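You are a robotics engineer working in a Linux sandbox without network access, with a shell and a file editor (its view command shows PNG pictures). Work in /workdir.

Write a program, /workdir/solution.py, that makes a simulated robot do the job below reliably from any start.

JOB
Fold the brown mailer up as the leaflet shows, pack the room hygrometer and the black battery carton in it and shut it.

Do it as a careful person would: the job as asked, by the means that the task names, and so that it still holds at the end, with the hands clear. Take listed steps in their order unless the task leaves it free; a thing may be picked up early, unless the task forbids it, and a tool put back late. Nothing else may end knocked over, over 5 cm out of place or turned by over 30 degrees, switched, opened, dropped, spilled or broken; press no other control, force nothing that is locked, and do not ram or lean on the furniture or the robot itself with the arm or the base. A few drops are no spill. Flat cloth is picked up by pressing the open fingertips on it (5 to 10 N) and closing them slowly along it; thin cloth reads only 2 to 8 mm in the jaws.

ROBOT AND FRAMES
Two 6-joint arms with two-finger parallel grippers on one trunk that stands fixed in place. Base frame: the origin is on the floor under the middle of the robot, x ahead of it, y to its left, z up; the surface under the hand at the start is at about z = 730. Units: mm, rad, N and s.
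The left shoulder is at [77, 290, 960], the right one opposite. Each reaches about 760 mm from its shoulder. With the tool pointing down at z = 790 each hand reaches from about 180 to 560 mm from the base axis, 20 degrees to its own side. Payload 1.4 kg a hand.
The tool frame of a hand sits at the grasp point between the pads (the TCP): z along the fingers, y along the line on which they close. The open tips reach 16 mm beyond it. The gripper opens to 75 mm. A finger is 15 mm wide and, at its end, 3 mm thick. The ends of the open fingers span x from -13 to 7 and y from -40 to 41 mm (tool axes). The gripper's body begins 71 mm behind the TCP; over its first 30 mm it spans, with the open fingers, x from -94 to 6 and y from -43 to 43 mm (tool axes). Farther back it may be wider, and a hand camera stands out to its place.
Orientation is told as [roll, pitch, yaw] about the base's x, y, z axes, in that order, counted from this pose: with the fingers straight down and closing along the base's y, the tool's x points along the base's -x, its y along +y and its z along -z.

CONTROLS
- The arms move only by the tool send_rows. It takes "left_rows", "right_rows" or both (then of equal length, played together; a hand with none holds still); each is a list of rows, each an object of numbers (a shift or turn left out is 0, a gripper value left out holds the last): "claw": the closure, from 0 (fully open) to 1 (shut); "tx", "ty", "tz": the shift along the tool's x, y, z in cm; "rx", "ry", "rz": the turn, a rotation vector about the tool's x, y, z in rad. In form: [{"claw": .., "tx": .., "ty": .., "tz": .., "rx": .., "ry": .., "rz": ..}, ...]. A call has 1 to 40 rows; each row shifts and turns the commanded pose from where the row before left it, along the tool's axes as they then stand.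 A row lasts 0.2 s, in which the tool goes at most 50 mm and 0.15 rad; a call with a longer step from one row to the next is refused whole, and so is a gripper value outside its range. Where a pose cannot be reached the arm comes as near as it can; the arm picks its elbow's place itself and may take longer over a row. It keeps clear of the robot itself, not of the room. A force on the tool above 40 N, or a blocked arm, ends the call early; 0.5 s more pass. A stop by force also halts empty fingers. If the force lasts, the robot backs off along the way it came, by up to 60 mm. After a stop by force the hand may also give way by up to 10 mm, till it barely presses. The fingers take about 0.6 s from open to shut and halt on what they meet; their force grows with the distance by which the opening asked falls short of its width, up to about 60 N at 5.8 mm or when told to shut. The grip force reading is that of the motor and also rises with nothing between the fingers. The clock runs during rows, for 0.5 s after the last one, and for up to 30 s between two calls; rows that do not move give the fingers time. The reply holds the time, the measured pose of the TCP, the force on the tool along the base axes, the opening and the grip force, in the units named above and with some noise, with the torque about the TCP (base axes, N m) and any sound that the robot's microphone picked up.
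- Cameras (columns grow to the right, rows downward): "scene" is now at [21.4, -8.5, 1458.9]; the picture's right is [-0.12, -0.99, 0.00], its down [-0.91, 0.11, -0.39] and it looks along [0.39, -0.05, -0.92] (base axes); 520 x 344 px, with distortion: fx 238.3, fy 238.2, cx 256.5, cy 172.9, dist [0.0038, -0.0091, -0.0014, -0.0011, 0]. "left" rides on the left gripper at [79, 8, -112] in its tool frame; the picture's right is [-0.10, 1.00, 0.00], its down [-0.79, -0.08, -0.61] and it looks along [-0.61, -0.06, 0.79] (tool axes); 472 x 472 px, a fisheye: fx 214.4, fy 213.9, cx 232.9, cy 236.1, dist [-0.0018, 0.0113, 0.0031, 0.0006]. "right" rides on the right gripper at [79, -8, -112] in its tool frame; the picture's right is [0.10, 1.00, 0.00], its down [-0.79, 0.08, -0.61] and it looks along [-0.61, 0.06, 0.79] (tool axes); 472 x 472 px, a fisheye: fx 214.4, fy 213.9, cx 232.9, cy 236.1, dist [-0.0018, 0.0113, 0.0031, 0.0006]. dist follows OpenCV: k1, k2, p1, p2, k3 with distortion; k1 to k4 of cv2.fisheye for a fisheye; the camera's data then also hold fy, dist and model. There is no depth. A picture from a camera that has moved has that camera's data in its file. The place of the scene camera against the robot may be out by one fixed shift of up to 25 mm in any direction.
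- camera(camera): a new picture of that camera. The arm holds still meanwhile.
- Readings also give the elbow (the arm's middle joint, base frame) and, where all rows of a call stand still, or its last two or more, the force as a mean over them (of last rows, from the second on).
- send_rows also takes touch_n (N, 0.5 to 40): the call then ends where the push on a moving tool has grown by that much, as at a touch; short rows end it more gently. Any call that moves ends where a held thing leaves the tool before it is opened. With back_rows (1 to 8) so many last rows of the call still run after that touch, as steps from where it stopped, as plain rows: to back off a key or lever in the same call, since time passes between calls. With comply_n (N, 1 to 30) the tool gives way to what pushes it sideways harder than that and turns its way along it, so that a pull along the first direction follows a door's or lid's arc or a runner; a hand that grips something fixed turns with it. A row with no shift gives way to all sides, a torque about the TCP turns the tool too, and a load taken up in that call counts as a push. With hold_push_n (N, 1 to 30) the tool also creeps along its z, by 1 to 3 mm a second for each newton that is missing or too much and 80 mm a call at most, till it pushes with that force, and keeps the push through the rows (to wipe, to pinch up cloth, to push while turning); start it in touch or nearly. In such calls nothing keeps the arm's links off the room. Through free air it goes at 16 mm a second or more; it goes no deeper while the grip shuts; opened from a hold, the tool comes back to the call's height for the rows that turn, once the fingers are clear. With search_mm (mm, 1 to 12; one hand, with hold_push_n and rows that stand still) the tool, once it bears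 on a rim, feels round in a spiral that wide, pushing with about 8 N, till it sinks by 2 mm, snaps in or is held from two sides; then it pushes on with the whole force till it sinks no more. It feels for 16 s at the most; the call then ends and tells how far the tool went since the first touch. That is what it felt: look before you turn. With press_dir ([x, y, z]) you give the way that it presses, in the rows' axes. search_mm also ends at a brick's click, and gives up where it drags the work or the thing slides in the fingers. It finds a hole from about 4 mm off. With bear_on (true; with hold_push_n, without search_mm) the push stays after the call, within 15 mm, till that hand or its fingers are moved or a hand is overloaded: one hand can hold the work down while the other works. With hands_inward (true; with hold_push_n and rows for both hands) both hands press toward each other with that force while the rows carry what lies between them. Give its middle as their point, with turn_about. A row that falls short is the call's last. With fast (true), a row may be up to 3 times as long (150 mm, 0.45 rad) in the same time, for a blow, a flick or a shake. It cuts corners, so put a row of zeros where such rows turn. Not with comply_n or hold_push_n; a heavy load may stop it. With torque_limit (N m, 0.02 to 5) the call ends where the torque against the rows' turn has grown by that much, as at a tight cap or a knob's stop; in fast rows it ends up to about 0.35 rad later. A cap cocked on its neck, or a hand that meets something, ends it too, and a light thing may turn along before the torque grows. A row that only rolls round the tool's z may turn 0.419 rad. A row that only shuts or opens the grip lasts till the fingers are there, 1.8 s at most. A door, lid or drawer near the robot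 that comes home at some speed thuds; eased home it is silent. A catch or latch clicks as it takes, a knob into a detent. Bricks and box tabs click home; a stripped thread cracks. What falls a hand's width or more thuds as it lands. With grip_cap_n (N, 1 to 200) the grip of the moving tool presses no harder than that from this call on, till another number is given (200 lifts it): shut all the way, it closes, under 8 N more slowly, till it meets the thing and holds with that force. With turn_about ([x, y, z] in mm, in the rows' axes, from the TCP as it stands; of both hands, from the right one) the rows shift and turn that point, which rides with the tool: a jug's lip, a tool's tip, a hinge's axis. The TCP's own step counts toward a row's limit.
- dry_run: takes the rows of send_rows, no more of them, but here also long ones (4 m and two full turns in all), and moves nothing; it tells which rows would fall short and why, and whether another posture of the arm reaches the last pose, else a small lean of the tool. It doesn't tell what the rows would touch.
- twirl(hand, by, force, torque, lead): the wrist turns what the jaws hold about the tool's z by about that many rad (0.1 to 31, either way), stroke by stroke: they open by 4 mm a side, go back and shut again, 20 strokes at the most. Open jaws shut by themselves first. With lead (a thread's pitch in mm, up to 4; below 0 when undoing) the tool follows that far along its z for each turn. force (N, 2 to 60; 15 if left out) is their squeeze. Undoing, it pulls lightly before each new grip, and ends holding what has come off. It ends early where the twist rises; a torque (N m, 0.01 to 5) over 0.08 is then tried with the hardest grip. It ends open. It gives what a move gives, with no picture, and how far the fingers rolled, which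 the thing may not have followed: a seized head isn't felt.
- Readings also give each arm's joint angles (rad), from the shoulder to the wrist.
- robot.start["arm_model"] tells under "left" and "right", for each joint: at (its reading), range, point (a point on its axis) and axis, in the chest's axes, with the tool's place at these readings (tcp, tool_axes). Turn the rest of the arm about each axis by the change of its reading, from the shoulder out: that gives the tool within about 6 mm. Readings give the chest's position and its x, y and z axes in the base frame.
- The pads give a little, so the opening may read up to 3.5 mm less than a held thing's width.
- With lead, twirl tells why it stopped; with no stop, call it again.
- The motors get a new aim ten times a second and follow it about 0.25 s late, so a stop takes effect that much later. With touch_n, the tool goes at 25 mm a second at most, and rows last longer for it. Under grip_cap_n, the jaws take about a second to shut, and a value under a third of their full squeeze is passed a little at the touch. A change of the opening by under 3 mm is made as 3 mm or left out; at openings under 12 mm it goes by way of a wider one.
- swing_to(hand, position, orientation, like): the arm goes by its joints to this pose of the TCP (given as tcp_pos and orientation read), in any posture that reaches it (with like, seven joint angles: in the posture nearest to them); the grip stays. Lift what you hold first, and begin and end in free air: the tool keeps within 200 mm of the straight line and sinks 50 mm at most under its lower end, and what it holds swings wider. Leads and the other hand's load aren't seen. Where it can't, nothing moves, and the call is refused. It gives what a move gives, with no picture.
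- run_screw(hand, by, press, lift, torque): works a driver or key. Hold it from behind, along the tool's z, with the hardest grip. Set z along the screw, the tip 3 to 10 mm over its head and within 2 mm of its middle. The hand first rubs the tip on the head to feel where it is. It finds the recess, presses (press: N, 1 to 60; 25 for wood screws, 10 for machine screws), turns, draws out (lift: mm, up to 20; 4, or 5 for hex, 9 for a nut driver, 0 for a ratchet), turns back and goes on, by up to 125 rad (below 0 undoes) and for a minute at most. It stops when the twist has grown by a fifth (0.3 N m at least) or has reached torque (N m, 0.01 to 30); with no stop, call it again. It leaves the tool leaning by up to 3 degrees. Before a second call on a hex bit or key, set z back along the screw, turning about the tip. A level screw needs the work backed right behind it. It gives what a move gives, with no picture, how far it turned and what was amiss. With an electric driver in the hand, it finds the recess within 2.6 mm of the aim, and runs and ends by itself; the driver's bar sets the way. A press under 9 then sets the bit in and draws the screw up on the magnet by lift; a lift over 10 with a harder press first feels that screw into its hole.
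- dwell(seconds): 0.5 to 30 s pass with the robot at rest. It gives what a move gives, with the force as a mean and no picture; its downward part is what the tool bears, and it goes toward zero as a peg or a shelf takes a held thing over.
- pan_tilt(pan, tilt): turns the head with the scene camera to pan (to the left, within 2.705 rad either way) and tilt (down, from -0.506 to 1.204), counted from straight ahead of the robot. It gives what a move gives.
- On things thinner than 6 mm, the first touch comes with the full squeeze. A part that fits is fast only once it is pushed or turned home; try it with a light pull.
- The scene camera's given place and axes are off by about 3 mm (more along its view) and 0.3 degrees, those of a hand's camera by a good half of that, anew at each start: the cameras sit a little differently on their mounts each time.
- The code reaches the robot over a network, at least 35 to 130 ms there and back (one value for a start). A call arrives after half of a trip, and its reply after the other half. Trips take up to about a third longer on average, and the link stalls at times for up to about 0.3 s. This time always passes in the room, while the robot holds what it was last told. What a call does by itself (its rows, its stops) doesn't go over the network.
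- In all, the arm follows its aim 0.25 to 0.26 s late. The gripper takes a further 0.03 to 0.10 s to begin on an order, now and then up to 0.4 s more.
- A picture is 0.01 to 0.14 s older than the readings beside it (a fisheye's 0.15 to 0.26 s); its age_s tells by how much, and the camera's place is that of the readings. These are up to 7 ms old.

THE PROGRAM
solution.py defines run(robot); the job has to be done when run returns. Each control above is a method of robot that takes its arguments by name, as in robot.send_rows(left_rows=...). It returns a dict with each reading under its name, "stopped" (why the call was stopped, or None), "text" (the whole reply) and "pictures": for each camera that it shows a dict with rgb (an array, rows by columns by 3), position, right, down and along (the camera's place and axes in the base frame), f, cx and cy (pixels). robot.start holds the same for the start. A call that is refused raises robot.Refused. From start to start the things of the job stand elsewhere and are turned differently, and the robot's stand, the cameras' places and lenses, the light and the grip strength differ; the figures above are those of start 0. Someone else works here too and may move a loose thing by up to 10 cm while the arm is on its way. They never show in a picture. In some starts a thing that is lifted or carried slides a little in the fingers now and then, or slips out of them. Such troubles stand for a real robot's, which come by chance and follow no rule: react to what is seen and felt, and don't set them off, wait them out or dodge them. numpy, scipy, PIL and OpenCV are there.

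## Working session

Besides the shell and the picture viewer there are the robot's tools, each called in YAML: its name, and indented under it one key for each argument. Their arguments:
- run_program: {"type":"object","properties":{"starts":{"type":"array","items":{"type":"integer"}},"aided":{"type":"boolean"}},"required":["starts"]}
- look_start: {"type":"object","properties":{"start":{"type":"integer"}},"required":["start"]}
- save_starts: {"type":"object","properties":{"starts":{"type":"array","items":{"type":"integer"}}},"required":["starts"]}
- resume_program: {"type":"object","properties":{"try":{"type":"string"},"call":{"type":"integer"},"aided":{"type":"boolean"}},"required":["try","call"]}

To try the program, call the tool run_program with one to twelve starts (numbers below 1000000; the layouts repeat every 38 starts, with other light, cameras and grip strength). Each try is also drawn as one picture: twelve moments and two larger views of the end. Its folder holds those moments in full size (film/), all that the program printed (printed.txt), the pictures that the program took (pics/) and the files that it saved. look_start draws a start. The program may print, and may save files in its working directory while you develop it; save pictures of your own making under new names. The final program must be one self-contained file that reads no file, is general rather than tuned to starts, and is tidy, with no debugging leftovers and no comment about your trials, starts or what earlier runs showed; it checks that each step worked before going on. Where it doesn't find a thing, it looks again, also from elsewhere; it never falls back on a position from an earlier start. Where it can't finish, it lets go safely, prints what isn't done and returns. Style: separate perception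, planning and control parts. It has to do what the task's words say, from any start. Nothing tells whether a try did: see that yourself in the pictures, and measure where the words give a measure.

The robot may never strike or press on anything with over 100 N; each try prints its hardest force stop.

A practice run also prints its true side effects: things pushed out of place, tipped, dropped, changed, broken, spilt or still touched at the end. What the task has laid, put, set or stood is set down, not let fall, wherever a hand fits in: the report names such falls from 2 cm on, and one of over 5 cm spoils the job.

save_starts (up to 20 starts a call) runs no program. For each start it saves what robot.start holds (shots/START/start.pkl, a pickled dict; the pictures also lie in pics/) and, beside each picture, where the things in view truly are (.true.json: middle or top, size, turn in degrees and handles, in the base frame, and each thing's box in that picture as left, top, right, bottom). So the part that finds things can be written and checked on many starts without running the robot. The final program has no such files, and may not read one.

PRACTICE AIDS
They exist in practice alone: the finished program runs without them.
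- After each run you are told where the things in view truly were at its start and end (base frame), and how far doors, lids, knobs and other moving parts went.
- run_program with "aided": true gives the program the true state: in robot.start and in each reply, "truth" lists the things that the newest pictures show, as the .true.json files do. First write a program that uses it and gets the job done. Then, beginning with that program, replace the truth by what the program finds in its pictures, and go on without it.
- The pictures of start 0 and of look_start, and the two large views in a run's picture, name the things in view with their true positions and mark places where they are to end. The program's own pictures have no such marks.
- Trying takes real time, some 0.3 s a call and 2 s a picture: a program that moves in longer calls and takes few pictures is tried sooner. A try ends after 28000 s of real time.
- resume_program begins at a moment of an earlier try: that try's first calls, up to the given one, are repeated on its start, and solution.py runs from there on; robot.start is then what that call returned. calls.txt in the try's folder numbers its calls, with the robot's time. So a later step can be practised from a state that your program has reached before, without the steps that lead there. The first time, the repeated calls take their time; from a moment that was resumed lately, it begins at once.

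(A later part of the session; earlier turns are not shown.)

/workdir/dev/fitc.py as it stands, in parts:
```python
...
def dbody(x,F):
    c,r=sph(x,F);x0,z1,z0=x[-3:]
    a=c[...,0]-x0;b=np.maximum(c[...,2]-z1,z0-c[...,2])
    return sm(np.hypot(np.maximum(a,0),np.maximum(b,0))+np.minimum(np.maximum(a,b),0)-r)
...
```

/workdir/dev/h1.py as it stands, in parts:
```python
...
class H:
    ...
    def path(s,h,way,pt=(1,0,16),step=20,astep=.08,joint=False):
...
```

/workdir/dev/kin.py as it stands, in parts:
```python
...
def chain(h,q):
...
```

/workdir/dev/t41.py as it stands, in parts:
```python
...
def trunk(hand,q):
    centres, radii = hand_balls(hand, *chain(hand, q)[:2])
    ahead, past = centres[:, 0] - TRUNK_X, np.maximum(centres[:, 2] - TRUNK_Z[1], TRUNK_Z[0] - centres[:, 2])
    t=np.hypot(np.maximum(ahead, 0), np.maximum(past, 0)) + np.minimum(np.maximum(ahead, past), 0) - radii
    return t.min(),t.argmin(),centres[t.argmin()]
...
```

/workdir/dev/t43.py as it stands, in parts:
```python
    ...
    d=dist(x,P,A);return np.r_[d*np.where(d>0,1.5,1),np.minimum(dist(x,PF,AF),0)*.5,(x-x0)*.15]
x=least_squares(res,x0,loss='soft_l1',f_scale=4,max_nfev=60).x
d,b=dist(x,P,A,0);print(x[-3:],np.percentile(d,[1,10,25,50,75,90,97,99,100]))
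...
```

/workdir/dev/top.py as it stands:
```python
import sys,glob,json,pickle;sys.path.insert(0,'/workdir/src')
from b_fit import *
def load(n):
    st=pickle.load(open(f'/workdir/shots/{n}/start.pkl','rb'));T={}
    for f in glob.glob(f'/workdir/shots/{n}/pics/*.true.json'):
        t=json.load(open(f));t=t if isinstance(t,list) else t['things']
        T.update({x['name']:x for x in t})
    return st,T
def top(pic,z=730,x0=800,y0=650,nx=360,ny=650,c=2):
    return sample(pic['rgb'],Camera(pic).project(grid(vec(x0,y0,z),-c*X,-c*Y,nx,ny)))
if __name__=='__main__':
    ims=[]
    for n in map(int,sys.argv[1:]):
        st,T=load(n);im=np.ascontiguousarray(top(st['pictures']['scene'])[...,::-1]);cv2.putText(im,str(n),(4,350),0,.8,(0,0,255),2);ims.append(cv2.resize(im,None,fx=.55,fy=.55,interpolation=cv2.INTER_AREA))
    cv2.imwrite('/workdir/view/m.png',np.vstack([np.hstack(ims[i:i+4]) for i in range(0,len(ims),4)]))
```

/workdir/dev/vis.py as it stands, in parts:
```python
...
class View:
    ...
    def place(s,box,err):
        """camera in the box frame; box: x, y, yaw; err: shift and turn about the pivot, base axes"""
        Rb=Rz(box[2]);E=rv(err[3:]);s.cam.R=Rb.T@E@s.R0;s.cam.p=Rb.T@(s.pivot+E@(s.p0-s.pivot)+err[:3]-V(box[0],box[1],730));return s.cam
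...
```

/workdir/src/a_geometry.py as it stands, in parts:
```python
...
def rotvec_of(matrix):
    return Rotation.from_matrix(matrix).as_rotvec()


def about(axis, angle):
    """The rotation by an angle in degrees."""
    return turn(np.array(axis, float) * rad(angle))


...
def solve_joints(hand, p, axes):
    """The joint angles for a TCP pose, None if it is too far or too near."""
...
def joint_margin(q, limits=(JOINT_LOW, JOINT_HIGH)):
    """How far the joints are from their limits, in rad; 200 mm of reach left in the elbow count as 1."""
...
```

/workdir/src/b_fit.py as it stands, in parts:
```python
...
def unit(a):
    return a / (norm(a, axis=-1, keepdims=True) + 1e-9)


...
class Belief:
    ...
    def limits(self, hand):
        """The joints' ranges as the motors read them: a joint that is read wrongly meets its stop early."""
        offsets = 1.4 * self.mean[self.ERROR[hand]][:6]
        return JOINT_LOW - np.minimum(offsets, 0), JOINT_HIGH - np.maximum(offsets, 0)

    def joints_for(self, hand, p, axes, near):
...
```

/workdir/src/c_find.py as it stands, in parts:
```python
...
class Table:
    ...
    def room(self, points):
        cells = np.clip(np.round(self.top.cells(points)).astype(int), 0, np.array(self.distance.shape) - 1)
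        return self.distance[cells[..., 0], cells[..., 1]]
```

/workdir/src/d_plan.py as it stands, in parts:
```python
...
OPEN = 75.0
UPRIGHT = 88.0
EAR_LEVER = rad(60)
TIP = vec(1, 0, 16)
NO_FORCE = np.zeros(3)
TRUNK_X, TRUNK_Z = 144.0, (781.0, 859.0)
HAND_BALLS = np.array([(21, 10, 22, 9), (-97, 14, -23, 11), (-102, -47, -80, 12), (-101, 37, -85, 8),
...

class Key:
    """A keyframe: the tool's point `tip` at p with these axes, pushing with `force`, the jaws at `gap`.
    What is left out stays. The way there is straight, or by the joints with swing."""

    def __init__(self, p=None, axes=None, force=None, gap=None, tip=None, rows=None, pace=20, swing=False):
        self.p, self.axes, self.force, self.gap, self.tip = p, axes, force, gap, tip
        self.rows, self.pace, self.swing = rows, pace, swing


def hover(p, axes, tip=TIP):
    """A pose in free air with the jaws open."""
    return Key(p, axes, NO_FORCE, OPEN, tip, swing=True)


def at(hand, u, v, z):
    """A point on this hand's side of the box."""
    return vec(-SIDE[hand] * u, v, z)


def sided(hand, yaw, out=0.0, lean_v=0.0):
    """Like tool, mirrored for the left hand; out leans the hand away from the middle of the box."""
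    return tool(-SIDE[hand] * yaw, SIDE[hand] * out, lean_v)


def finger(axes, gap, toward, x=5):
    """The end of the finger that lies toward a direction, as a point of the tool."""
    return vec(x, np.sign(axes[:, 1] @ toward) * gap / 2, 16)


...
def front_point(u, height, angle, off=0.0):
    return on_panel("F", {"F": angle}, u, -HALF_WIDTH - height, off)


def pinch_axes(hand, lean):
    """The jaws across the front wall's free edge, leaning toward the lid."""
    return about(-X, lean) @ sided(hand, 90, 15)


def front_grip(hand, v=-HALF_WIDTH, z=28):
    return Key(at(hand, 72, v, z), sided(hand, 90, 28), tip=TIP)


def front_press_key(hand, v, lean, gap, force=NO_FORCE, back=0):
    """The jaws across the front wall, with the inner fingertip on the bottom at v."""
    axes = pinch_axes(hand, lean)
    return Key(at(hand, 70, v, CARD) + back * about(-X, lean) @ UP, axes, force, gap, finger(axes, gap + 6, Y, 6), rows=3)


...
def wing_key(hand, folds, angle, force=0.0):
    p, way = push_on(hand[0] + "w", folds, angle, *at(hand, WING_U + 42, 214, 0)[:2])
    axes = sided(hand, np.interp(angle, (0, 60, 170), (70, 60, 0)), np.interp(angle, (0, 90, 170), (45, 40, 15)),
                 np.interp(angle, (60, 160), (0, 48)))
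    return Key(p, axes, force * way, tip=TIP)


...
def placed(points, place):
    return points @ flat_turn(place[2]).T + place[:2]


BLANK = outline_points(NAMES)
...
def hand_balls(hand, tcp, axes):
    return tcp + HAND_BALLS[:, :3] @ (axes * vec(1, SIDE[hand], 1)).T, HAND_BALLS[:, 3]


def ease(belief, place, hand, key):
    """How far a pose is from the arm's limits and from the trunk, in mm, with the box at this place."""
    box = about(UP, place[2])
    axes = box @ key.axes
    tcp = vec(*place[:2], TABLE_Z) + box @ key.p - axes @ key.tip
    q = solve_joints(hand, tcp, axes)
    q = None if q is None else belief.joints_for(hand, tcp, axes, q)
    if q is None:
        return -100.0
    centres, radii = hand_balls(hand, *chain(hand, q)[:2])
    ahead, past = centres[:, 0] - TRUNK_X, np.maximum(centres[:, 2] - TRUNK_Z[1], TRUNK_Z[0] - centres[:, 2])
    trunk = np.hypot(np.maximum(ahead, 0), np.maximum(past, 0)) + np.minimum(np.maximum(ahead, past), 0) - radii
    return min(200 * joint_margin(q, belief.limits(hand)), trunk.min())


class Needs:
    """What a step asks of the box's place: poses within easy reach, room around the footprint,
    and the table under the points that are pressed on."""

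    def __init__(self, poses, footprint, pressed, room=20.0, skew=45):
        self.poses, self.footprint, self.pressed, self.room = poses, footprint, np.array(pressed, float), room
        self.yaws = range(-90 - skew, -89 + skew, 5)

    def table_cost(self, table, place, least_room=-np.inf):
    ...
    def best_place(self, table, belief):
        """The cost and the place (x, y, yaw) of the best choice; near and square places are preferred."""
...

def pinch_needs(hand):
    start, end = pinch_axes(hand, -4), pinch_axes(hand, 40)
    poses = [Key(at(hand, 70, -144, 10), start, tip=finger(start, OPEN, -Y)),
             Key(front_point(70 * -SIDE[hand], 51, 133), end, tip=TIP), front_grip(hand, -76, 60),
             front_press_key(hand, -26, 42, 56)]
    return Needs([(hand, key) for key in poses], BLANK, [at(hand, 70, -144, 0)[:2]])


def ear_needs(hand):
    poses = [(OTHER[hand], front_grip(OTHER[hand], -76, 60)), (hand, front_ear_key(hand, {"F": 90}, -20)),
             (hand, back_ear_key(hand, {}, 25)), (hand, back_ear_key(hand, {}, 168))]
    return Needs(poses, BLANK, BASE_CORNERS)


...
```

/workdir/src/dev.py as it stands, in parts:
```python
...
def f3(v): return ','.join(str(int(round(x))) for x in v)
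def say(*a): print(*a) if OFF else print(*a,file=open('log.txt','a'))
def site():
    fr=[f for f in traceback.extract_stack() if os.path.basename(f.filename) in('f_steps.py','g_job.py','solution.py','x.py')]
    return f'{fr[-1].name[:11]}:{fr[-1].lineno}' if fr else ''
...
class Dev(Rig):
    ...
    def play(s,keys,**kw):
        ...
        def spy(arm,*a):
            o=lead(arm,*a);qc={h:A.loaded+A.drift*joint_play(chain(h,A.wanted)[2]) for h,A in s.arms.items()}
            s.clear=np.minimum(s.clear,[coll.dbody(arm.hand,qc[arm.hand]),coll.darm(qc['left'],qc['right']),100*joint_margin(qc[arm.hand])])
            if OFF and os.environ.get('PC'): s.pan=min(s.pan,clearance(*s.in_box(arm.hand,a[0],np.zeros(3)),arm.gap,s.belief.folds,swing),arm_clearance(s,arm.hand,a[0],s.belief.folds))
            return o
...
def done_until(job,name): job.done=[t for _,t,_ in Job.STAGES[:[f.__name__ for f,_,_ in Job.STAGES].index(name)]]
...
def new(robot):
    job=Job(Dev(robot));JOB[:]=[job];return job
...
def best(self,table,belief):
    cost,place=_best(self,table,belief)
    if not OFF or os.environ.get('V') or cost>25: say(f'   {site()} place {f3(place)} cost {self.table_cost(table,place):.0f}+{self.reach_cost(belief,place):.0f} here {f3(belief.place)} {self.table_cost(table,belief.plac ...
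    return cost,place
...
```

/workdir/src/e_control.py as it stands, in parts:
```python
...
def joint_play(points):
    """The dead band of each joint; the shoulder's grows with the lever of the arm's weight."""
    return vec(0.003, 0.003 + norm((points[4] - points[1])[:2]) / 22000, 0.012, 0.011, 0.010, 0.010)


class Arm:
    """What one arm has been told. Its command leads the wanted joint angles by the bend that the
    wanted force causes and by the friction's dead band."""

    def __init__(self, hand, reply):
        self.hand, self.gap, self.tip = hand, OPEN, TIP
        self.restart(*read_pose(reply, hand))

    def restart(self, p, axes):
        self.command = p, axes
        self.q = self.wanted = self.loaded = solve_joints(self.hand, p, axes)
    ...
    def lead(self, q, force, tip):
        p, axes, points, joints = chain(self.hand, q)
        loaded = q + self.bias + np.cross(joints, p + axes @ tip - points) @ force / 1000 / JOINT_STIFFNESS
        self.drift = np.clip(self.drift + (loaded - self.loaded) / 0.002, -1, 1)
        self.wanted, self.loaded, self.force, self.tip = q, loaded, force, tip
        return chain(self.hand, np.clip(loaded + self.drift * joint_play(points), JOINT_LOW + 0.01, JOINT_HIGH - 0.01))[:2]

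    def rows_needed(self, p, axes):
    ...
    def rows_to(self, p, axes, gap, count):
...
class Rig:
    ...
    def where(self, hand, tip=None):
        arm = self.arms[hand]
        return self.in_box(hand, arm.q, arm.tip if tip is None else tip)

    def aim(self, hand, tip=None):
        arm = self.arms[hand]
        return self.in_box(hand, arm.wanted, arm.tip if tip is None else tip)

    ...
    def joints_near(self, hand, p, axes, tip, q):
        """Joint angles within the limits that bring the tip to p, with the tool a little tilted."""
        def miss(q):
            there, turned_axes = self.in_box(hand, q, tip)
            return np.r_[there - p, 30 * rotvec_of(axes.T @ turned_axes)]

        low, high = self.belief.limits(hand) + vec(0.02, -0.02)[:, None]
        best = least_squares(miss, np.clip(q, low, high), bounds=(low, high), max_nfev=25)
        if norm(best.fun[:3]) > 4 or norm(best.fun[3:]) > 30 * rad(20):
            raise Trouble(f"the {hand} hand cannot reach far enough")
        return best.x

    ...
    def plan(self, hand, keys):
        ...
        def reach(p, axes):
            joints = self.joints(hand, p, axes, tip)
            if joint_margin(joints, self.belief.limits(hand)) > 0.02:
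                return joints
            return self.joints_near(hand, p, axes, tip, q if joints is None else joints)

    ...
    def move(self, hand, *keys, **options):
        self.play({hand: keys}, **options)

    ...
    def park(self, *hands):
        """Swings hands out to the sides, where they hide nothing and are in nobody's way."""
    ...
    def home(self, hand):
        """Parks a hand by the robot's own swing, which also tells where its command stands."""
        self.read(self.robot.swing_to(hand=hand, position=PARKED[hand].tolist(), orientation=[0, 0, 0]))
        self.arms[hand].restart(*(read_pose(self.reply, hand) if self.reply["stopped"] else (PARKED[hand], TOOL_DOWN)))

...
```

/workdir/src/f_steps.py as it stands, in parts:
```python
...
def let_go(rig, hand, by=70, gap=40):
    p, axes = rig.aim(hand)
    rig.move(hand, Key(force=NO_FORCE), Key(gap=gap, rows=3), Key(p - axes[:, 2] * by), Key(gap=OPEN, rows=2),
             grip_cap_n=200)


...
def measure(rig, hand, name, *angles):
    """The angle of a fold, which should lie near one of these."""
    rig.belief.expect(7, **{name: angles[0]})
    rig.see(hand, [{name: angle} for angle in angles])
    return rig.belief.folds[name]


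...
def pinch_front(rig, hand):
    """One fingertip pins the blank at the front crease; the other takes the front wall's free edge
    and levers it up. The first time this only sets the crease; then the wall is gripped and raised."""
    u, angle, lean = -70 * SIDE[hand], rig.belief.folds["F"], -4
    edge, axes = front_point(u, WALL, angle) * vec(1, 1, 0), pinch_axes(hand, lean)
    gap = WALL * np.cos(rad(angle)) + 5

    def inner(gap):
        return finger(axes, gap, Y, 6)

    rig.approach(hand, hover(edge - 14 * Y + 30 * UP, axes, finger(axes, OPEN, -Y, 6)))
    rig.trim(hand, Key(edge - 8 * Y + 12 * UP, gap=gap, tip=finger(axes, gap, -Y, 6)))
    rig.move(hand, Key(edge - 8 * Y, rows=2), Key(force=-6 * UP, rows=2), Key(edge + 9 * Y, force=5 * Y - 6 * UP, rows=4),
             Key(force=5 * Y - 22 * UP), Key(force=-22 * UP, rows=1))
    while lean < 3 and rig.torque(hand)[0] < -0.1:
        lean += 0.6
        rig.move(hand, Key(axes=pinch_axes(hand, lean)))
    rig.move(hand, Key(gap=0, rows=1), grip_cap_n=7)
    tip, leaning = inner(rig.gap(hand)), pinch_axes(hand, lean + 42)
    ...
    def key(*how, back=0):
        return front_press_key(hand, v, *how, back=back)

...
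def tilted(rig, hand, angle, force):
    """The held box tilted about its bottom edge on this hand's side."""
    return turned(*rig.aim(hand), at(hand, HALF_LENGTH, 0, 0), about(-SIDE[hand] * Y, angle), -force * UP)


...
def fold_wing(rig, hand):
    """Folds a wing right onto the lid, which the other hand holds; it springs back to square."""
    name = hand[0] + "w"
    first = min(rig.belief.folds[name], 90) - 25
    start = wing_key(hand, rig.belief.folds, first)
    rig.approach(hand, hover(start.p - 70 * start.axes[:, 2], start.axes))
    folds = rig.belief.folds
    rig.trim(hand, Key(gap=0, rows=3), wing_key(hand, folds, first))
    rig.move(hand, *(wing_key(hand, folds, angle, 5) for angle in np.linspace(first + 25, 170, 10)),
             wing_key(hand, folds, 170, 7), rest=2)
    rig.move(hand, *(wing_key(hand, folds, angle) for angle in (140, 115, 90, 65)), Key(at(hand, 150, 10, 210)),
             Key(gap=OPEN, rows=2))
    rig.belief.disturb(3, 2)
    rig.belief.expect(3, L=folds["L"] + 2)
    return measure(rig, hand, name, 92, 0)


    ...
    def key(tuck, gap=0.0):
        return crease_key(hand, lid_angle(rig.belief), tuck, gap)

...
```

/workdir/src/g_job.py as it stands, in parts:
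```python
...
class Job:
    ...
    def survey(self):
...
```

```bash
cd /workdir; echo $PYTHONPATH; python3 dev/t43.py
```

```text
[156.1 856.4 798.1] [-5.  -2.  -1.  -0.1  0.7  1.4  2.9 19.3 59.6]
[ -2. -37.   1.  18.] 23 [-1.2 -0.3  1.3  1.8]
[ 9. 36. -6. 15.] 32 [-6.3 -1.3 25.8 59.6]
[ -0. -47. -28.  17.] 22 [-2.1 -0.4  1.2  3.3]
[ -5.  47. -42.  24.] 28 [-1.4  0.4  1.8 33.8]
[-30. -36. -30.  25.] 11 [-1.7 -0.4  0.9  1.6]
[-45.  45. -35.  18.] 0 
[-88. -55. -63.  18.] 107 [-1.5 -0.2  1.1  1.5]
[-85.  50. -72.  22.] 0 
[-56. -44. -57.  29.] 24 [-1.3 -0.4  1.8  2.6]
[-45.  50. -72.  22.] 0 
[  0. -53. -57.  20.] 124 [-1.6 -0.2  0.9 28. ]
[ -3.  55. -66.  19.] 57 [-1.  -0.   1.1  1.8]
[-81. -33. -93.  12.] 4 [-0.7  0.2  1.3  1.6]
[-85.  35. -98.  18.] 0 
[ -6. -31. -95.  13.] 0 
[ -7.  33. -96.  14.] 0 
[  91.   -3. -108.    6.] 16 [-1.2  0.2  2.   2.9]
[113.  55. -65. -26.] 23 [-2.5 -0.4  2.  10.7]
[ 103.   -1. -123.    7.] 67 [-1.1  0.1  1.   1.5]
[  85.   11. -126.   22.] 105 [-2.9 -0.5  1.6 11. ]
[  46.    7. -152.    0.] 7 [-3.5 -0.5  7.  14.9]
[ -43.   -2. -141.   36.] 7 [-1.3 -0.1  0.8  1. ]
[ -45.   -7. -175.   31.] 8 [-0.9 -0.3  1.2  2.1]
60 1 [241.  299.5 843.6] [ 11.    9.9 -98.9] [-99.3  -2.5 -11.3] (5.0, 0.0) [  8. -13. 250.  66. 168.  10.]
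48 1 [226.  271.3 854.9] [  3.6   9.3 -99.5] [-99.9   3.1  -3.4] (6.0, 0.0) [ 22. -12. 245.  79. 167.  19.]
36 1 [224.  268.3 848.6] [ -2.2 -43.2 -90.1] [-97.  -21.1  12.4] (4.0, 0.0) [-23.   3. 245.  79. 114.  -2.]
34 3 [227.  247.3 830.7] [ 11.8 -23.9 -96.4] [-95.1 -30.8  -4. ] (7.0, 0.0) [ -0. -15. 262.  55. 133.  32.]
28 10 [219.  273.3 815.1] [  8.4 -13.3 -98.8] [-95.8  26.1 -11.7] (3.0, 0.0) [  9. -12. 264.  53. 145. -18.]
27 1 [221.  323.9 857.6] [  3.2 -23.3 -97.2] [-90.3 -42.3   7.2] (5.0, 0.0) [-39.  -7. 244.  83. 134.   4.]
21 10 [202.  315.5 779.5] [  0.3  24.3 -97. ] [-99.6   9.    1.9] (6.0, 0.0) [ 15.  11. 268.  39. 181.   7.]
19 1 [211.  296.4 847. ] [-10.2 -16.9 -98. ] [-91.3 -37.4  16. ] (3.0, 0.0) [-19.  -1. 245.  84. 142.  19.]
15 20 [302.  -46.7 745. ] [ 65.6 -55.3 -51.4] [-73.5 -31.2 -60.2] (6.0, 0.0) [  97.   78.  251. -116.  180.   93.]
15 3 [211.  214.5 846.9] [  5.8 -52.7 -84.8] [-91.3 -37.2  16.9] (7.0, 0.0) [-10. -10. 264.  60. 101.  33.]
11 19 [324.   75.5 745.5] [ 62.3 -49.1 -60.9] [-59.2 -80.5   4.3] (4.0, 0.0) [  52.   85.  278. -139.  146.  154.]
11 10 [207.  286.  780.1] [  7.3  16.9 -98.3] [-95.3  30.2  -1.9] (7.0, 0.0) [ 30.   6. 270.  36. 175.  -0.]
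11 17 [231.  253.  820.3] [ 20.3 -39.  -89.8] [-96.9 -21.5 -12.5] (3.0, 0.0) [-15. -12. 269.  41. 114.   7.]
8 1 [193.  291.7 789.3] [-17.9 -27.  -94.6] [-95.5 -18.2  23.2] (5.0, 0.0) [-21.  25. 253.  60. 134.  -3.]
```

```bash
cd /workdir; sed -i 's/x=least_squares(res,x0,/lo=np.full(len(x0),-np.inf);lo[3:-3:4]=3\nx=least_squares(res,x0,bounds=(lo,np.inf),/; /argsort(-d)/d' dev/t43.py; python3 dev/t43.py | awk 'NR==1 || !/\] 0 $/'; python3 - <<'E'
import sys;sys.path.insert(0,'/workdir/dev')
from top import load
o={}
for n in range(38):
    try: s,T=load(n)
    except Exception as e: continue
    m=T['brown mailer'];k=[t for t in T if 'leaflet' in t or 'blue plug' in t]
    o.setdefault(tuple(round(T[t]['centre'][0]) for t in k[:1]),[]).append(f"{n}:{m['centre'][0]:.0f},{m['centre'][1]:.0f},{m['yaw']:.0f}")
for k in sorted(o): print(k,*o[k])
E
```

```text
[156.  856.9 799.2] [-5.3 -2.  -1.  -0.2  0.6  1.3  5.8 24.4 59.3]
[ -2. -37.   2.  18.] 22 [-1.1 -0.3  1.   1.5]
[ 8. 37. -8. 16.] 35 [-6.1 -1.2 23.1 59.3]
[  0. -46. -27.  17.] 23 [-1.8 -0.4  1.7  3.4]
[ -4.  50. -50.  22.] 39 [-0.8  0.3  1.4 33.2]
[-29. -36. -30.  25.] 11 [-1.7 -0.3  1.   1.6]
[-87. -54. -63.  18.] 108 [-1.5 -0.2  1.   2.1]
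[-56. -43. -57.  29.] 23 [-1.2 -0.2  1.3  2.2]
[ -0. -51. -57.  22.] 125 [-2.  -0.2  0.9 27.1]
[ -2.  55. -69.  17.] 50 [-0.9  0.1  1.   2.3]
[-81. -33. -94.  12.] 4 [-0.6  0.3  1.4  1.6]
[  96.    2. -122.   14.] 111 [-2.6 -0.2  1.4  4.7]
[  93.   20. -102.    3.] 30 [-4.2 -0.4  8.6 31.8]
[  84.    2. -137.   11.] 10 [-1.4  0.4  1.3  1.8]
[  94.   20. -126.   12.] 53 [-1.6 -0.3  1.  12. ]
[  45.    6. -148.    3.] 6 [-3.2 -0.9  8.  16.2]
[ -43.   -2. -141.   36.] 8 [-1.3  0.   0.9  0.9]
[ -45.   -7. -175.   31.] 7 [-1.  -0.5  1.3  2.2]
() 0:339,-16,-112 1:306,-10,-52 2:386,-88,-110 4:387,26,-123 5:383,107,-93 7:352,66,-104 10:380,104,-97 11:341,68,-78 12:281,-85,-64 13:353,7,-78 15:338,69,-101 16:425,52,161 17:390,-73,-78 18:357,118,-110 19:435,-72,-106 21:281,-18,-118 23:355,-6,-119 24:359,28,-87 25:310,91,-112 26:314,4,-67 27:376,4,-113 28:311,97,-64 29:273,132,-64 31:296,30,-127 33:316,45,-85 37:362,122,-57
(424,) 8:367,66,-108 22:399,198,-60
(474,) 3:384,139,-97 6:414,13,-60 34:369,-147,-55
(524,) 9:417,10,-63 14:406,105,-116 20:414,-91,-73 30:407,-16,-51 32:403,-67,-103 35:422,-53,-117 36:454,24,-136
```

```bash
cd /workdir; python3 - <<'E'
import sys; sys.path.insert(0,'/workdir/dev'); from ed import sub, cut
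cut('d_plan.py','TRUNK_X, TRUNK_Z','class Key','''TRUNK_X, TRUNK_Z = 156.0, (798.0, 857.0)
HAND_BALLS = np.array([(x, side * y, z, radius) for side in (-1, 1) for x, y, z, radius in (
    (0, 37, 1, 18), (0, 46, -27, 17), (-29, 36, -30, 25), (-87, 54, -63, 18), (-56, 43, -57, 29), (0, 52, -58, 21),
    (-81, 33, -94, 12))] + [(96, 2, -122, 14), (93, 20, -102, 4), (84, 2, -137, 11), (94, 20, -126, 12),
                            (-44, 0, -141, 36), (-44, 0, -175, 34)], float)


''')
cut('d_plan.py','def ease(belief','class Needs','''def trunk_gap(hand, q):
    """How much nearer to the trunk the robot would let its hand come."""
    centres, radii = hand_balls(hand, *chain(hand, q)[:2])
    ahead, past = centres[:, 0] - TRUNK_X, np.maximum(centres[:, 2] - TRUNK_Z[1], TRUNK_Z[0] - centres[:, 2])
    return (np.hypot(np.maximum(ahead, 0), np.maximum(past, 0)) + np.minimum(np.maximum(ahead, past), 0) - radii).min()


def ease(belief, place, hand, key):
    """How far a pose is from the arm's limits and from the trunk, in mm, with the box at this place."""
    box = about(UP, place[2])
    axes = box @ key.axes
    tcp = vec(*place[:2], TABLE_Z) + box @ key.p - axes @ key.tip
    q = solve_joints(hand, tcp, axes)
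    q = None if q is None else belief.joints_for(hand, tcp, axes, q)
    return -100.0 if q is None else min(200 * joint_margin(q, belief.limits(hand)), trunk_gap(hand, q))


''')
sub('dev.py',"coll.dbody(arm.hand,qc[arm.hand])","trunk_gap(arm.hand,qc[arm.hand])")
E
cat > dev/t44.py <<'E'
import os,sys;os.environ['OFF']='1';sys.path.insert(0,'/workdir/src');sys.path.insert(0,'/workdir/dev')
from dev import *
from top import load as shot
class Fake:
    Refused=KeyError
    def __init__(s,n):
        s.start,T=shot(n);s.start['truth']=list(T.values());s.real=False
        for f in sorted(glob.glob("/workdir/runs/*_start*/pic003s.pkl")):
            if int(f.split('_start')[1].split('/')[0])%38==n: s.start['pictures']['scene']=pickle.load(open(f,'rb'))['pic'];s.real=True
    def pan_tilt(s,**k): return {}
def setup(n):
    job=new(Fake(n));job.survey();return job,job.rig.belief,job.rig.table()
def parts(belief,place,hand,key):
    box = about(UP, place[2]);axes = box @ key.axes
    q=solve_joints(hand,vec(*place[:2], TABLE_Z) + box @ key.p - axes @ key.tip,axes)
    if q is None: return 'none'
    m=np.minimum(q-JOINT_LOW,JOINT_HIGH-q);return f'{trunk_gap(hand,q):.0f}/j{m.argmin()+1}:{200*joint_margin(q):.0f}'
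if __name__=='__main__':
  job,b,table=setup(29);nd=pinch_needs('left')
  for yaw in range(-90,-171,-10):
    for y in (40,80,120,160):
        xs=[x for x in range(280,460,5) if table.room(placed(BLANK,vec(x,y,yaw))).min()>=12]
        if xs: pl=vec(max(xs),y,yaw);print(f3(pl),*(parts(b,pl,h,k) for h,k in nd.poses))
E
python3 dev/t44.py
```

```text
305,40,-90 -36/j3:88 80/j4:71 -0/j3:89 66/j4:81
300,80,-90 -41/j3:60 75/j4:75 -5/j3:72 61/j4:84
305,40,-100 -34/j3:84 94/j4:43 19/j3:104 78/j4:52
300,80,-100 -36/j3:59 89/j4:51 15/j3:90 73/j4:60
315,40,-110 -16/j3:92 118/j4:11 42/j3:132 103/j4:21
305,80,-110 -26/j3:67 108/j4:27 32/j6:103 93/j4:37
305,120,-110 -26/j3:54 108/j4:33 32/j6:64 93/j4:43
330,40,-120 12/j3:113 149/j4:-24 71/j6:76 133/j4:-13
330,80,-120 12/j6:84 149/j4:-9 71/j6:46 133/j4:2
320,120,-120 2/j6:52 139/j4:10 62/j6:15 123/j4:20
360,40,-130 59/j6:51 none 114/j6:23 170/j4:-72
355,80,-130 54/j6:25 179/j4:-50 109/j6:-1 165/j4:-35
345,120,-130 44/j6:-5 169/j4:-21 100/j6:-27 155/j4:-9
340,160,-130 39/j6:-38 164/j4:-4 95/j6:-54 150/j4:7
375,40,-140 95/j6:-0 none 147/j6:-20 none
375,80,-140 95/j6:-25 none 147/j6:-42 187/j4:-79
365,120,-140 85/j6:-51 190/j4:-49 138/j6:-63 177/j4:-34
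355,160,-140 75/j6:-80 180/j4:-21 128/j6:-86 167/j4:-9
380,40,-150 124/j6:-44 none 173/j6:-56 none
375,80,-150 119/j6:-66 none 168/j6:-75 191/j4:-102
375,120,-150 119/j6:-91 202/j4:-69 168/j6:-95 191/j4:-49
385,160,-150 129/j6:-117 212/j4:-52 178/j6:-115 201/j4:-36
380,40,-160 150/j6:-83 none 196/j6:-89 none
375,80,-160 145/j6:-104 none 191/j6:-105 none
370,120,-160 140/j6:-126 199/j4:-58 186/j6:-123 189/j4:-41
365,160,-160 135/j6:-150 194/j4:-25 181/j6:-141 184/j6:-17
385,40,-170 183/j6:-120 none 223/j6:-119 none
380,80,-170 178/j6:-139 none 218/j6:-134 none
375,120,-170 173/j6:-159 206/j4:-56 214/j6:-150 198/j4:-38
370,160,-170 168/j6:-181 201/j6:-40 209/j6:-166 193/j6:-39
```

```bash
cd /workdir; python3 - <<'E'
import sys; sys.path.insert(0,'/workdir/dev'); from ed import sub, cut
sub('d_plan.py','''def pinch_axes(hand, lean):
    """The jaws across the front wall's free edge, leaning toward the lid."""
    return about(-X, lean) @ sided(hand, 90, 15)
''','''def pinch_axes(hand, lean, out=30):
    """The jaws across the front wall's free edge, leaning toward the lid."""
    return about(-X, lean) @ sided(hand, 90, out)
''','''    axes = pinch_axes(hand, lean)
    return Key(at(hand, 70, v, CARD)''','''    axes = pinch_axes(hand, lean, 15)
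    return Key(at(hand, 70, v, CARD)''','UPRIGHT = 88.0\n','UPRIGHT = 88.0\nPINCH_U = 84.0\n')
cut('d_plan.py','def pinch_needs','def ear_needs','''def pinch_needs(hand):
    start, end = pinch_axes(hand, -4), pinch_axes(hand, 36)
    poses = [Key(at(hand, PINCH_U, -140, z), start, tip=finger(start, OPEN, -Y, 6)) for z in (0, 30)]
    poses += [Key(front_point(PINCH_U * -SIDE[hand], 51, 130), end, tip=TIP), front_grip(hand, -76, 60),
              front_press_key(hand, -26, 38, 56)]
    return Needs([(hand, key) for key in poses], BLANK, [at(hand, PINCH_U, -144, 0)[:2]])


''')
sub('f_steps.py','u, angle, lean = -70 * SIDE[hand]','u, angle, lean = -PINCH_U * SIDE[hand]','hover(edge - 14 * Y + 30 * UP','hover(edge - 8 * Y + 30 * UP')
E
cat > dev/t45.py <<'E'
from t44 import *
for n in map(int,sys.argv[1:]):
  job,b,table=setup(n);print('#',n,table.edge)
  for name,nd in [(f'{f.__name__[:5]} {h[0]}',f(h)) for f in (pinch_needs,ear_needs) for h in SIDE]+[(f.__name__[:5],f()) for f in (raise_needs,roll_needs,shut_needs)]:
    c,pl=nd.best_place(table,b);print(name,f3(pl),f'c{c:.0f} room {table.room(placed(nd.footprint,pl)).min():.0f}',*(parts(b,pl,h,k) for h,k in nd.poses[:8]))
E
python3 dev/t45.py 29 12 | grep -v place
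```

```text
# 29 112.96367022176605
pinch l 320,20,-115 c16 room 20 15/j3:105 19/j6:109 134/j4:15 54/j6:119 112/j4:23
pinch r 310,-40,-60 c21 room 21 15/j6:66 19/j6:66 133/j4:9 54/j6:83 110/j4:26
ear_n l 320,0,-90 c23 room 4 15/j3:117 15/j3:77 147/j5:140 147/j4:121
ear_n r 320,0,-90 c23 room 4 15/j3:117 15/j3:77 147/j5:140 147/j4:121
raise 310,0,-90 c6 room 16 129/j4:109 35/j3:122 129/j4:109 35/j3:122
roll_ 350,100,-90 c3 room 20 34/j3:123 38/j5:135 46/j3:124 38/j3:106 34/j4:157 38/j3:99 46/j3:134 38/j3:168
shut_ 380,40,-90 c4 room 177 64/j3:170 142/j4:150 238/j4:112 257/j4:86 107/j3:149 64/j3:180 142/j4:100 238/j4:100
# 12 120.96367022176605
pinch l 350,80,-105 c12 room 14 28/j3:91 31/j3:97 146/j4:26 68/j6:115 127/j4:36
pinch r 330,-20,-70 c12 room 20 16/j3:99 20/j3:105 135/j4:25 56/j6:141 114/j4:27
ear_n l 330,20,-90 c11 room 13 25/j3:134 25/j3:84 156/j5:127 157/j4:116
ear_n r 330,20,-90 c11 room 13 25/j3:114 25/j3:88 156/j5:133 157/j4:105
raise 310,-40,-90 c2 room 21 129/j4:88 35/j3:150 129/j4:127 35/j3:96
roll_ 350,-80,-90 c2 room 20 34/j3:172 38/j3:100 46/j3:126 38/j3:157 34/j3:130 38/j5:134 46/j3:118 38/j3:106
shut_ 390,-80,-90 c3 room 152 74/j4:145 151/j4:65 248/j4:80 266/j4:73 116/j3:172 74/j3:162 151/j4:164 248/j4:102
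```

```bash
cd /workdir; python3 - <<'E'
import sys; sys.path.insert(0,'/workdir/dev'); from ed import sub, cut
cut('d_plan.py','def trunk_gap','def ease(belief','''def trunk_gap(hand, tcp, axes):
    """How much nearer to the trunk the robot would let its hand come, and the way away from it."""
    centres, radii = hand_balls(hand, tcp, axes)
    away = (centres - np.clip(centres, (0, 0, TRUNK_Z[0]), (TRUNK_X, 0, TRUNK_Z[1]))) * vec(1, 0, 1)
    depth = np.minimum(TRUNK_X - centres[:, 0], TRUNK_Z[1] - centres[:, 2]) * ~away.any(1)
    gaps = norm(away, axis=1) - depth - radii
    return gaps.min(), unit(away[gaps.argmin()] + 1e-3 * X)


''')
sub('d_plan.py','''    return -100.0 if q is None else min(200 * joint_margin(q, belief.limits(hand)), trunk_gap(hand, q))
''','''    if q is None:
        return -100.0
    return min(200 * joint_margin(q, belief.limits(hand)), trunk_gap(hand, *chain(hand, q)[:2])[0])
''')
sub('e_control.py','''        return chain(self.hand, np.clip(loaded + self.drift * joint_play(points), JOINT_LOW + 0.01, JOINT_HIGH - 0.01))[:2]
''','''        p, axes = chain(self.hand, np.clip(loaded + self.drift * joint_play(points), JOINT_LOW + 0.01, JOINT_HIGH - 0.01))[:2]
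        for _ in range(3):
            gap, away = trunk_gap(self.hand, p, axes)
            p = p + away * max(0, 3 - gap)
        return p, axes
''','''force causes and by the friction's dead band."""''','''force causes and by the friction's dead band, and it keeps off the trunk."""''',
'''            return np.r_[there - p, 30 * rotvec_of(axes.T @ turned_axes)]
''','''            crowding = max(0, 5 - trunk_gap(hand, *chain(hand, q)[:2])[0])
            return np.r_[there - p, 30 * rotvec_of(axes.T @ turned_axes), crowding]
''','norm(best.fun[3:]) > 30 * rad(20)','norm(best.fun[3:6]) > 30 * rad(20)',
'''        """Joint angles within the limits that bring the tip to p, with the tool a little tilted."""''','''        """Joint angles within the limits and off the trunk that bring the tip to p, with the tool a little tilted."""''',
'''            if joint_margin(joints, self.belief.limits(hand)) > 0.02:
''','''            if joint_margin(joints, self.belief.limits(hand)) > 0.02 and trunk_gap(hand, *chain(hand, joints)[:2])[0] > 0:
''')
sub('dev.py',"trunk_gap(arm.hand,qc[arm.hand])","trunk_gap(arm.hand,*chain(arm.hand,qc[arm.hand])[:2])[0]")
sub('f_steps.py','''    rig.move(hand, *(wing_key(hand, folds, angle, 5) for angle in np.linspace(first + 25, 170, 10)),
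             wing_key(hand, folds, 170, 7), rest=2)
''','''    force = 4.0
    for angles in np.linspace(first + 25, 170, 12).reshape(6, 2):
        rig.move(hand, *(wing_key(hand, folds, angle, force) for angle in angles))
        lag = (rig.aim(hand)[0] - rig.where(hand)[0]) @ unit(rig.force(hand))
        force = np.clip(force + 0.15 * lag, 3, 11)
    rig.move(hand, wing_key(hand, folds, 170, force + 2), rest=2)
''','return measure(rig, hand, name, 92, 0)','return measure(rig, hand, name, 92, 70, 48, 24, 0)')
E
sed -i 's/{trunk_gap(hand,q):.0f}/{trunk_gap(hand,*chain(hand,q)[:2])[0]:.0f}/' dev/t44.py
cat > solution.py <<'E'
import sys; sys.path.insert(0,'/workdir/src')
from dev import *
@guard
def run(robot):
    job=load(robot,96,267,24);rig=job.rig;hand='left'
    say(fold_wing(rig,hand));let_go(rig,'right',80);rig.park('left')
    done_until(job,'shut');job.run()
    rig.home('left');arm=rig.arms['left'];p,a=arm.command
    def go(q):
        r=robot.send_rows(left_rows=arm.rows_to(q,a,75,12));say('probe',q,r['left_tcp_pos'],[l for l in r['text'].split('\n') if 'reach' in l])
    go(vec(260,330,800));go(vec(150,330,800));go(vec(260,330,800))
E
```

```text
(no output)
```

resume_program:
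  try: "096_start24"
  call: 267
  aided: true

```text
start 24: the program ran to its end; ended at 685 s after 74 calls; force stops 0; side effects: none; picture: runs/100_start24/film.png
truly, at the start (base frame, mm): brown mailer middle [359.0, 28.0, 731.0], turned -87.0 degrees; room hygrometer middle [452.0, 359.0, 740.0], turned 58.0 degrees; brown mailer inside top [363.0, 28.0, 733.0], turned -87.0 degrees; black battery carton middle [382.0, -278.0, 738.0], turned 76.0 degrees; brown mailer left wall top middle [348.0, 202.0, 731.0], turned to 0.0 degrees (shut 90.0, open 0.0); brown mailer left outer wall middle [351.0, 167.0, 731.0], turned to 0.0 degrees (shut 90.0, open 0.0); brown mailer left inner wall middle [346.0, 236.0, 731.0], turned to 0.0 degrees (shut 90.0, open 0.0); brown mailer left front ear middle [254.0, 156.0, 731.0], turned to -0.0 degrees (shut 90.0, open 0.0); brown mailer left back ear middle [447.0, 168.0, 731.0], turned to 0.0 degrees (shut 90.0, open 0.0); brown mailer right front ear middle [270.0, -113.0, 731.0], turned to -0.0 degrees (shut 90.0, open 0.0); brown mailer right wall top middle [369.0, -147.0, 731.0], turned to 0.0 degrees (shut 90.0, open 0.0); brown mailer right outer wall middle [367.0, -112.0, 731.0], turned to 0.0 degrees (shut 90.0, open 0.0); brown mailer right inner wall middle [371.0, -181.0, 731.0], turned to 0.0 degrees (shut 90.0, open 0.0); brown mailer right back ear middle [463.0, -101.0, 731.0], turned to 0.0 degrees (shut 90.0, open 0.0); brown mailer front wall middle [261.0, 22.0, 731.0], turned to 0.0 degrees (shut 90.0, open 0.0); brown mailer back wall middle [457.0, 34.0, 731.0], turned to -0.0 degrees (shut 90.0, open 0.0)
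truly, at the end (base frame, mm): brown mailer middle [412.0, 24.0, 731.0], turned -93.0 degrees; room hygrometer middle [398.0, 60.0, 743.0], turned 2.0 degrees; brown mailer inside top [416.0, 24.0, 733.0], turned -93.0 degrees; black battery carton middle [398.0, -25.0, 741.0], turned 177.0 degrees; brown mailer left front ear middle [380.0, 131.0, 762.0], turned to 89.6 degrees (shut 90.0, open 0.0); brown mailer left wall top middle [416.0, 129.0, 795.0], turned to 83.0 degrees (shut 90.0, open 0.0); brown mailer left outer wall middle [417.0, 132.0, 763.0], turned to 89.6 degrees (shut 90.0, open 0.0); brown mailer left inner wall middle [416.0, 125.0, 764.0], turned to 96.3 degrees (shut 90.0, open 0.0); shield roof middle [495.0, 498.0, 738.0], turned -90.0 degrees; brown mailer left lid wing middle [466.0, 135.0, 861.0], turned to 46.1 degrees (shut 90.0, open 0.0); thumb nut middle [568.0, 470.0, 737.0], turned -90.0 degrees; blue plug middle [474.0, -450.0, 736.0], turned 0.0 degrees; brown mailer front wall middle [345.0, 27.0, 763.0], turned to 89.4 degrees (shut 90.0, open 0.0); spacer middle [484.0, 600.0, 743.0], turned -90.0 degrees; thumb nut middle [568.0, 530.0, 737.0], turned -90.0 degrees; red plug middle [513.0, -478.0, 736.0], turned 0.0 degrees
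truly, parts that move: brown mailer left wall top turns from 90 (shut) to 0 (open) degrees: 0 at the start, 0 to 99.2 on the way, 83 at the end; brown mailer left outer wall turns from 90 (shut) to 0 (open) degrees: 0 at the start, 0 to 90.4 on the way, 89.6 at the end; brown mailer left inner wall turns from 90 (shut) to 0 (open) degrees: 0 at the start, 0 to 100.2 on the way, 96.3 at the end; brown mailer left front ear turns from 90 (shut) to 0 (open) degrees: -0 at the start, -7.5 to 172 on the way, 89.6 at the end; brown mailer left back ear turns from 90 (shut) to 0 (open) degrees: 0 at the start, 0 to 172 on the way, 89.6 at the end; brown mailer right front ear turns from 90 (shut) to 0 (open) degrees: -0 at the start, -7.5 to 161.3 on the way, 89.6 at the end; brown mailer right wall top turns from 90 (shut) to 0 (open) degrees: 0 at the start, 0 to 98.7 on the way, 80.8 at the end; brown mailer right outer wall turns from 90 (shut) to 0 (open) degrees: 0 at the start, 0 to 90.4 on the way, 89.6 at the end
```

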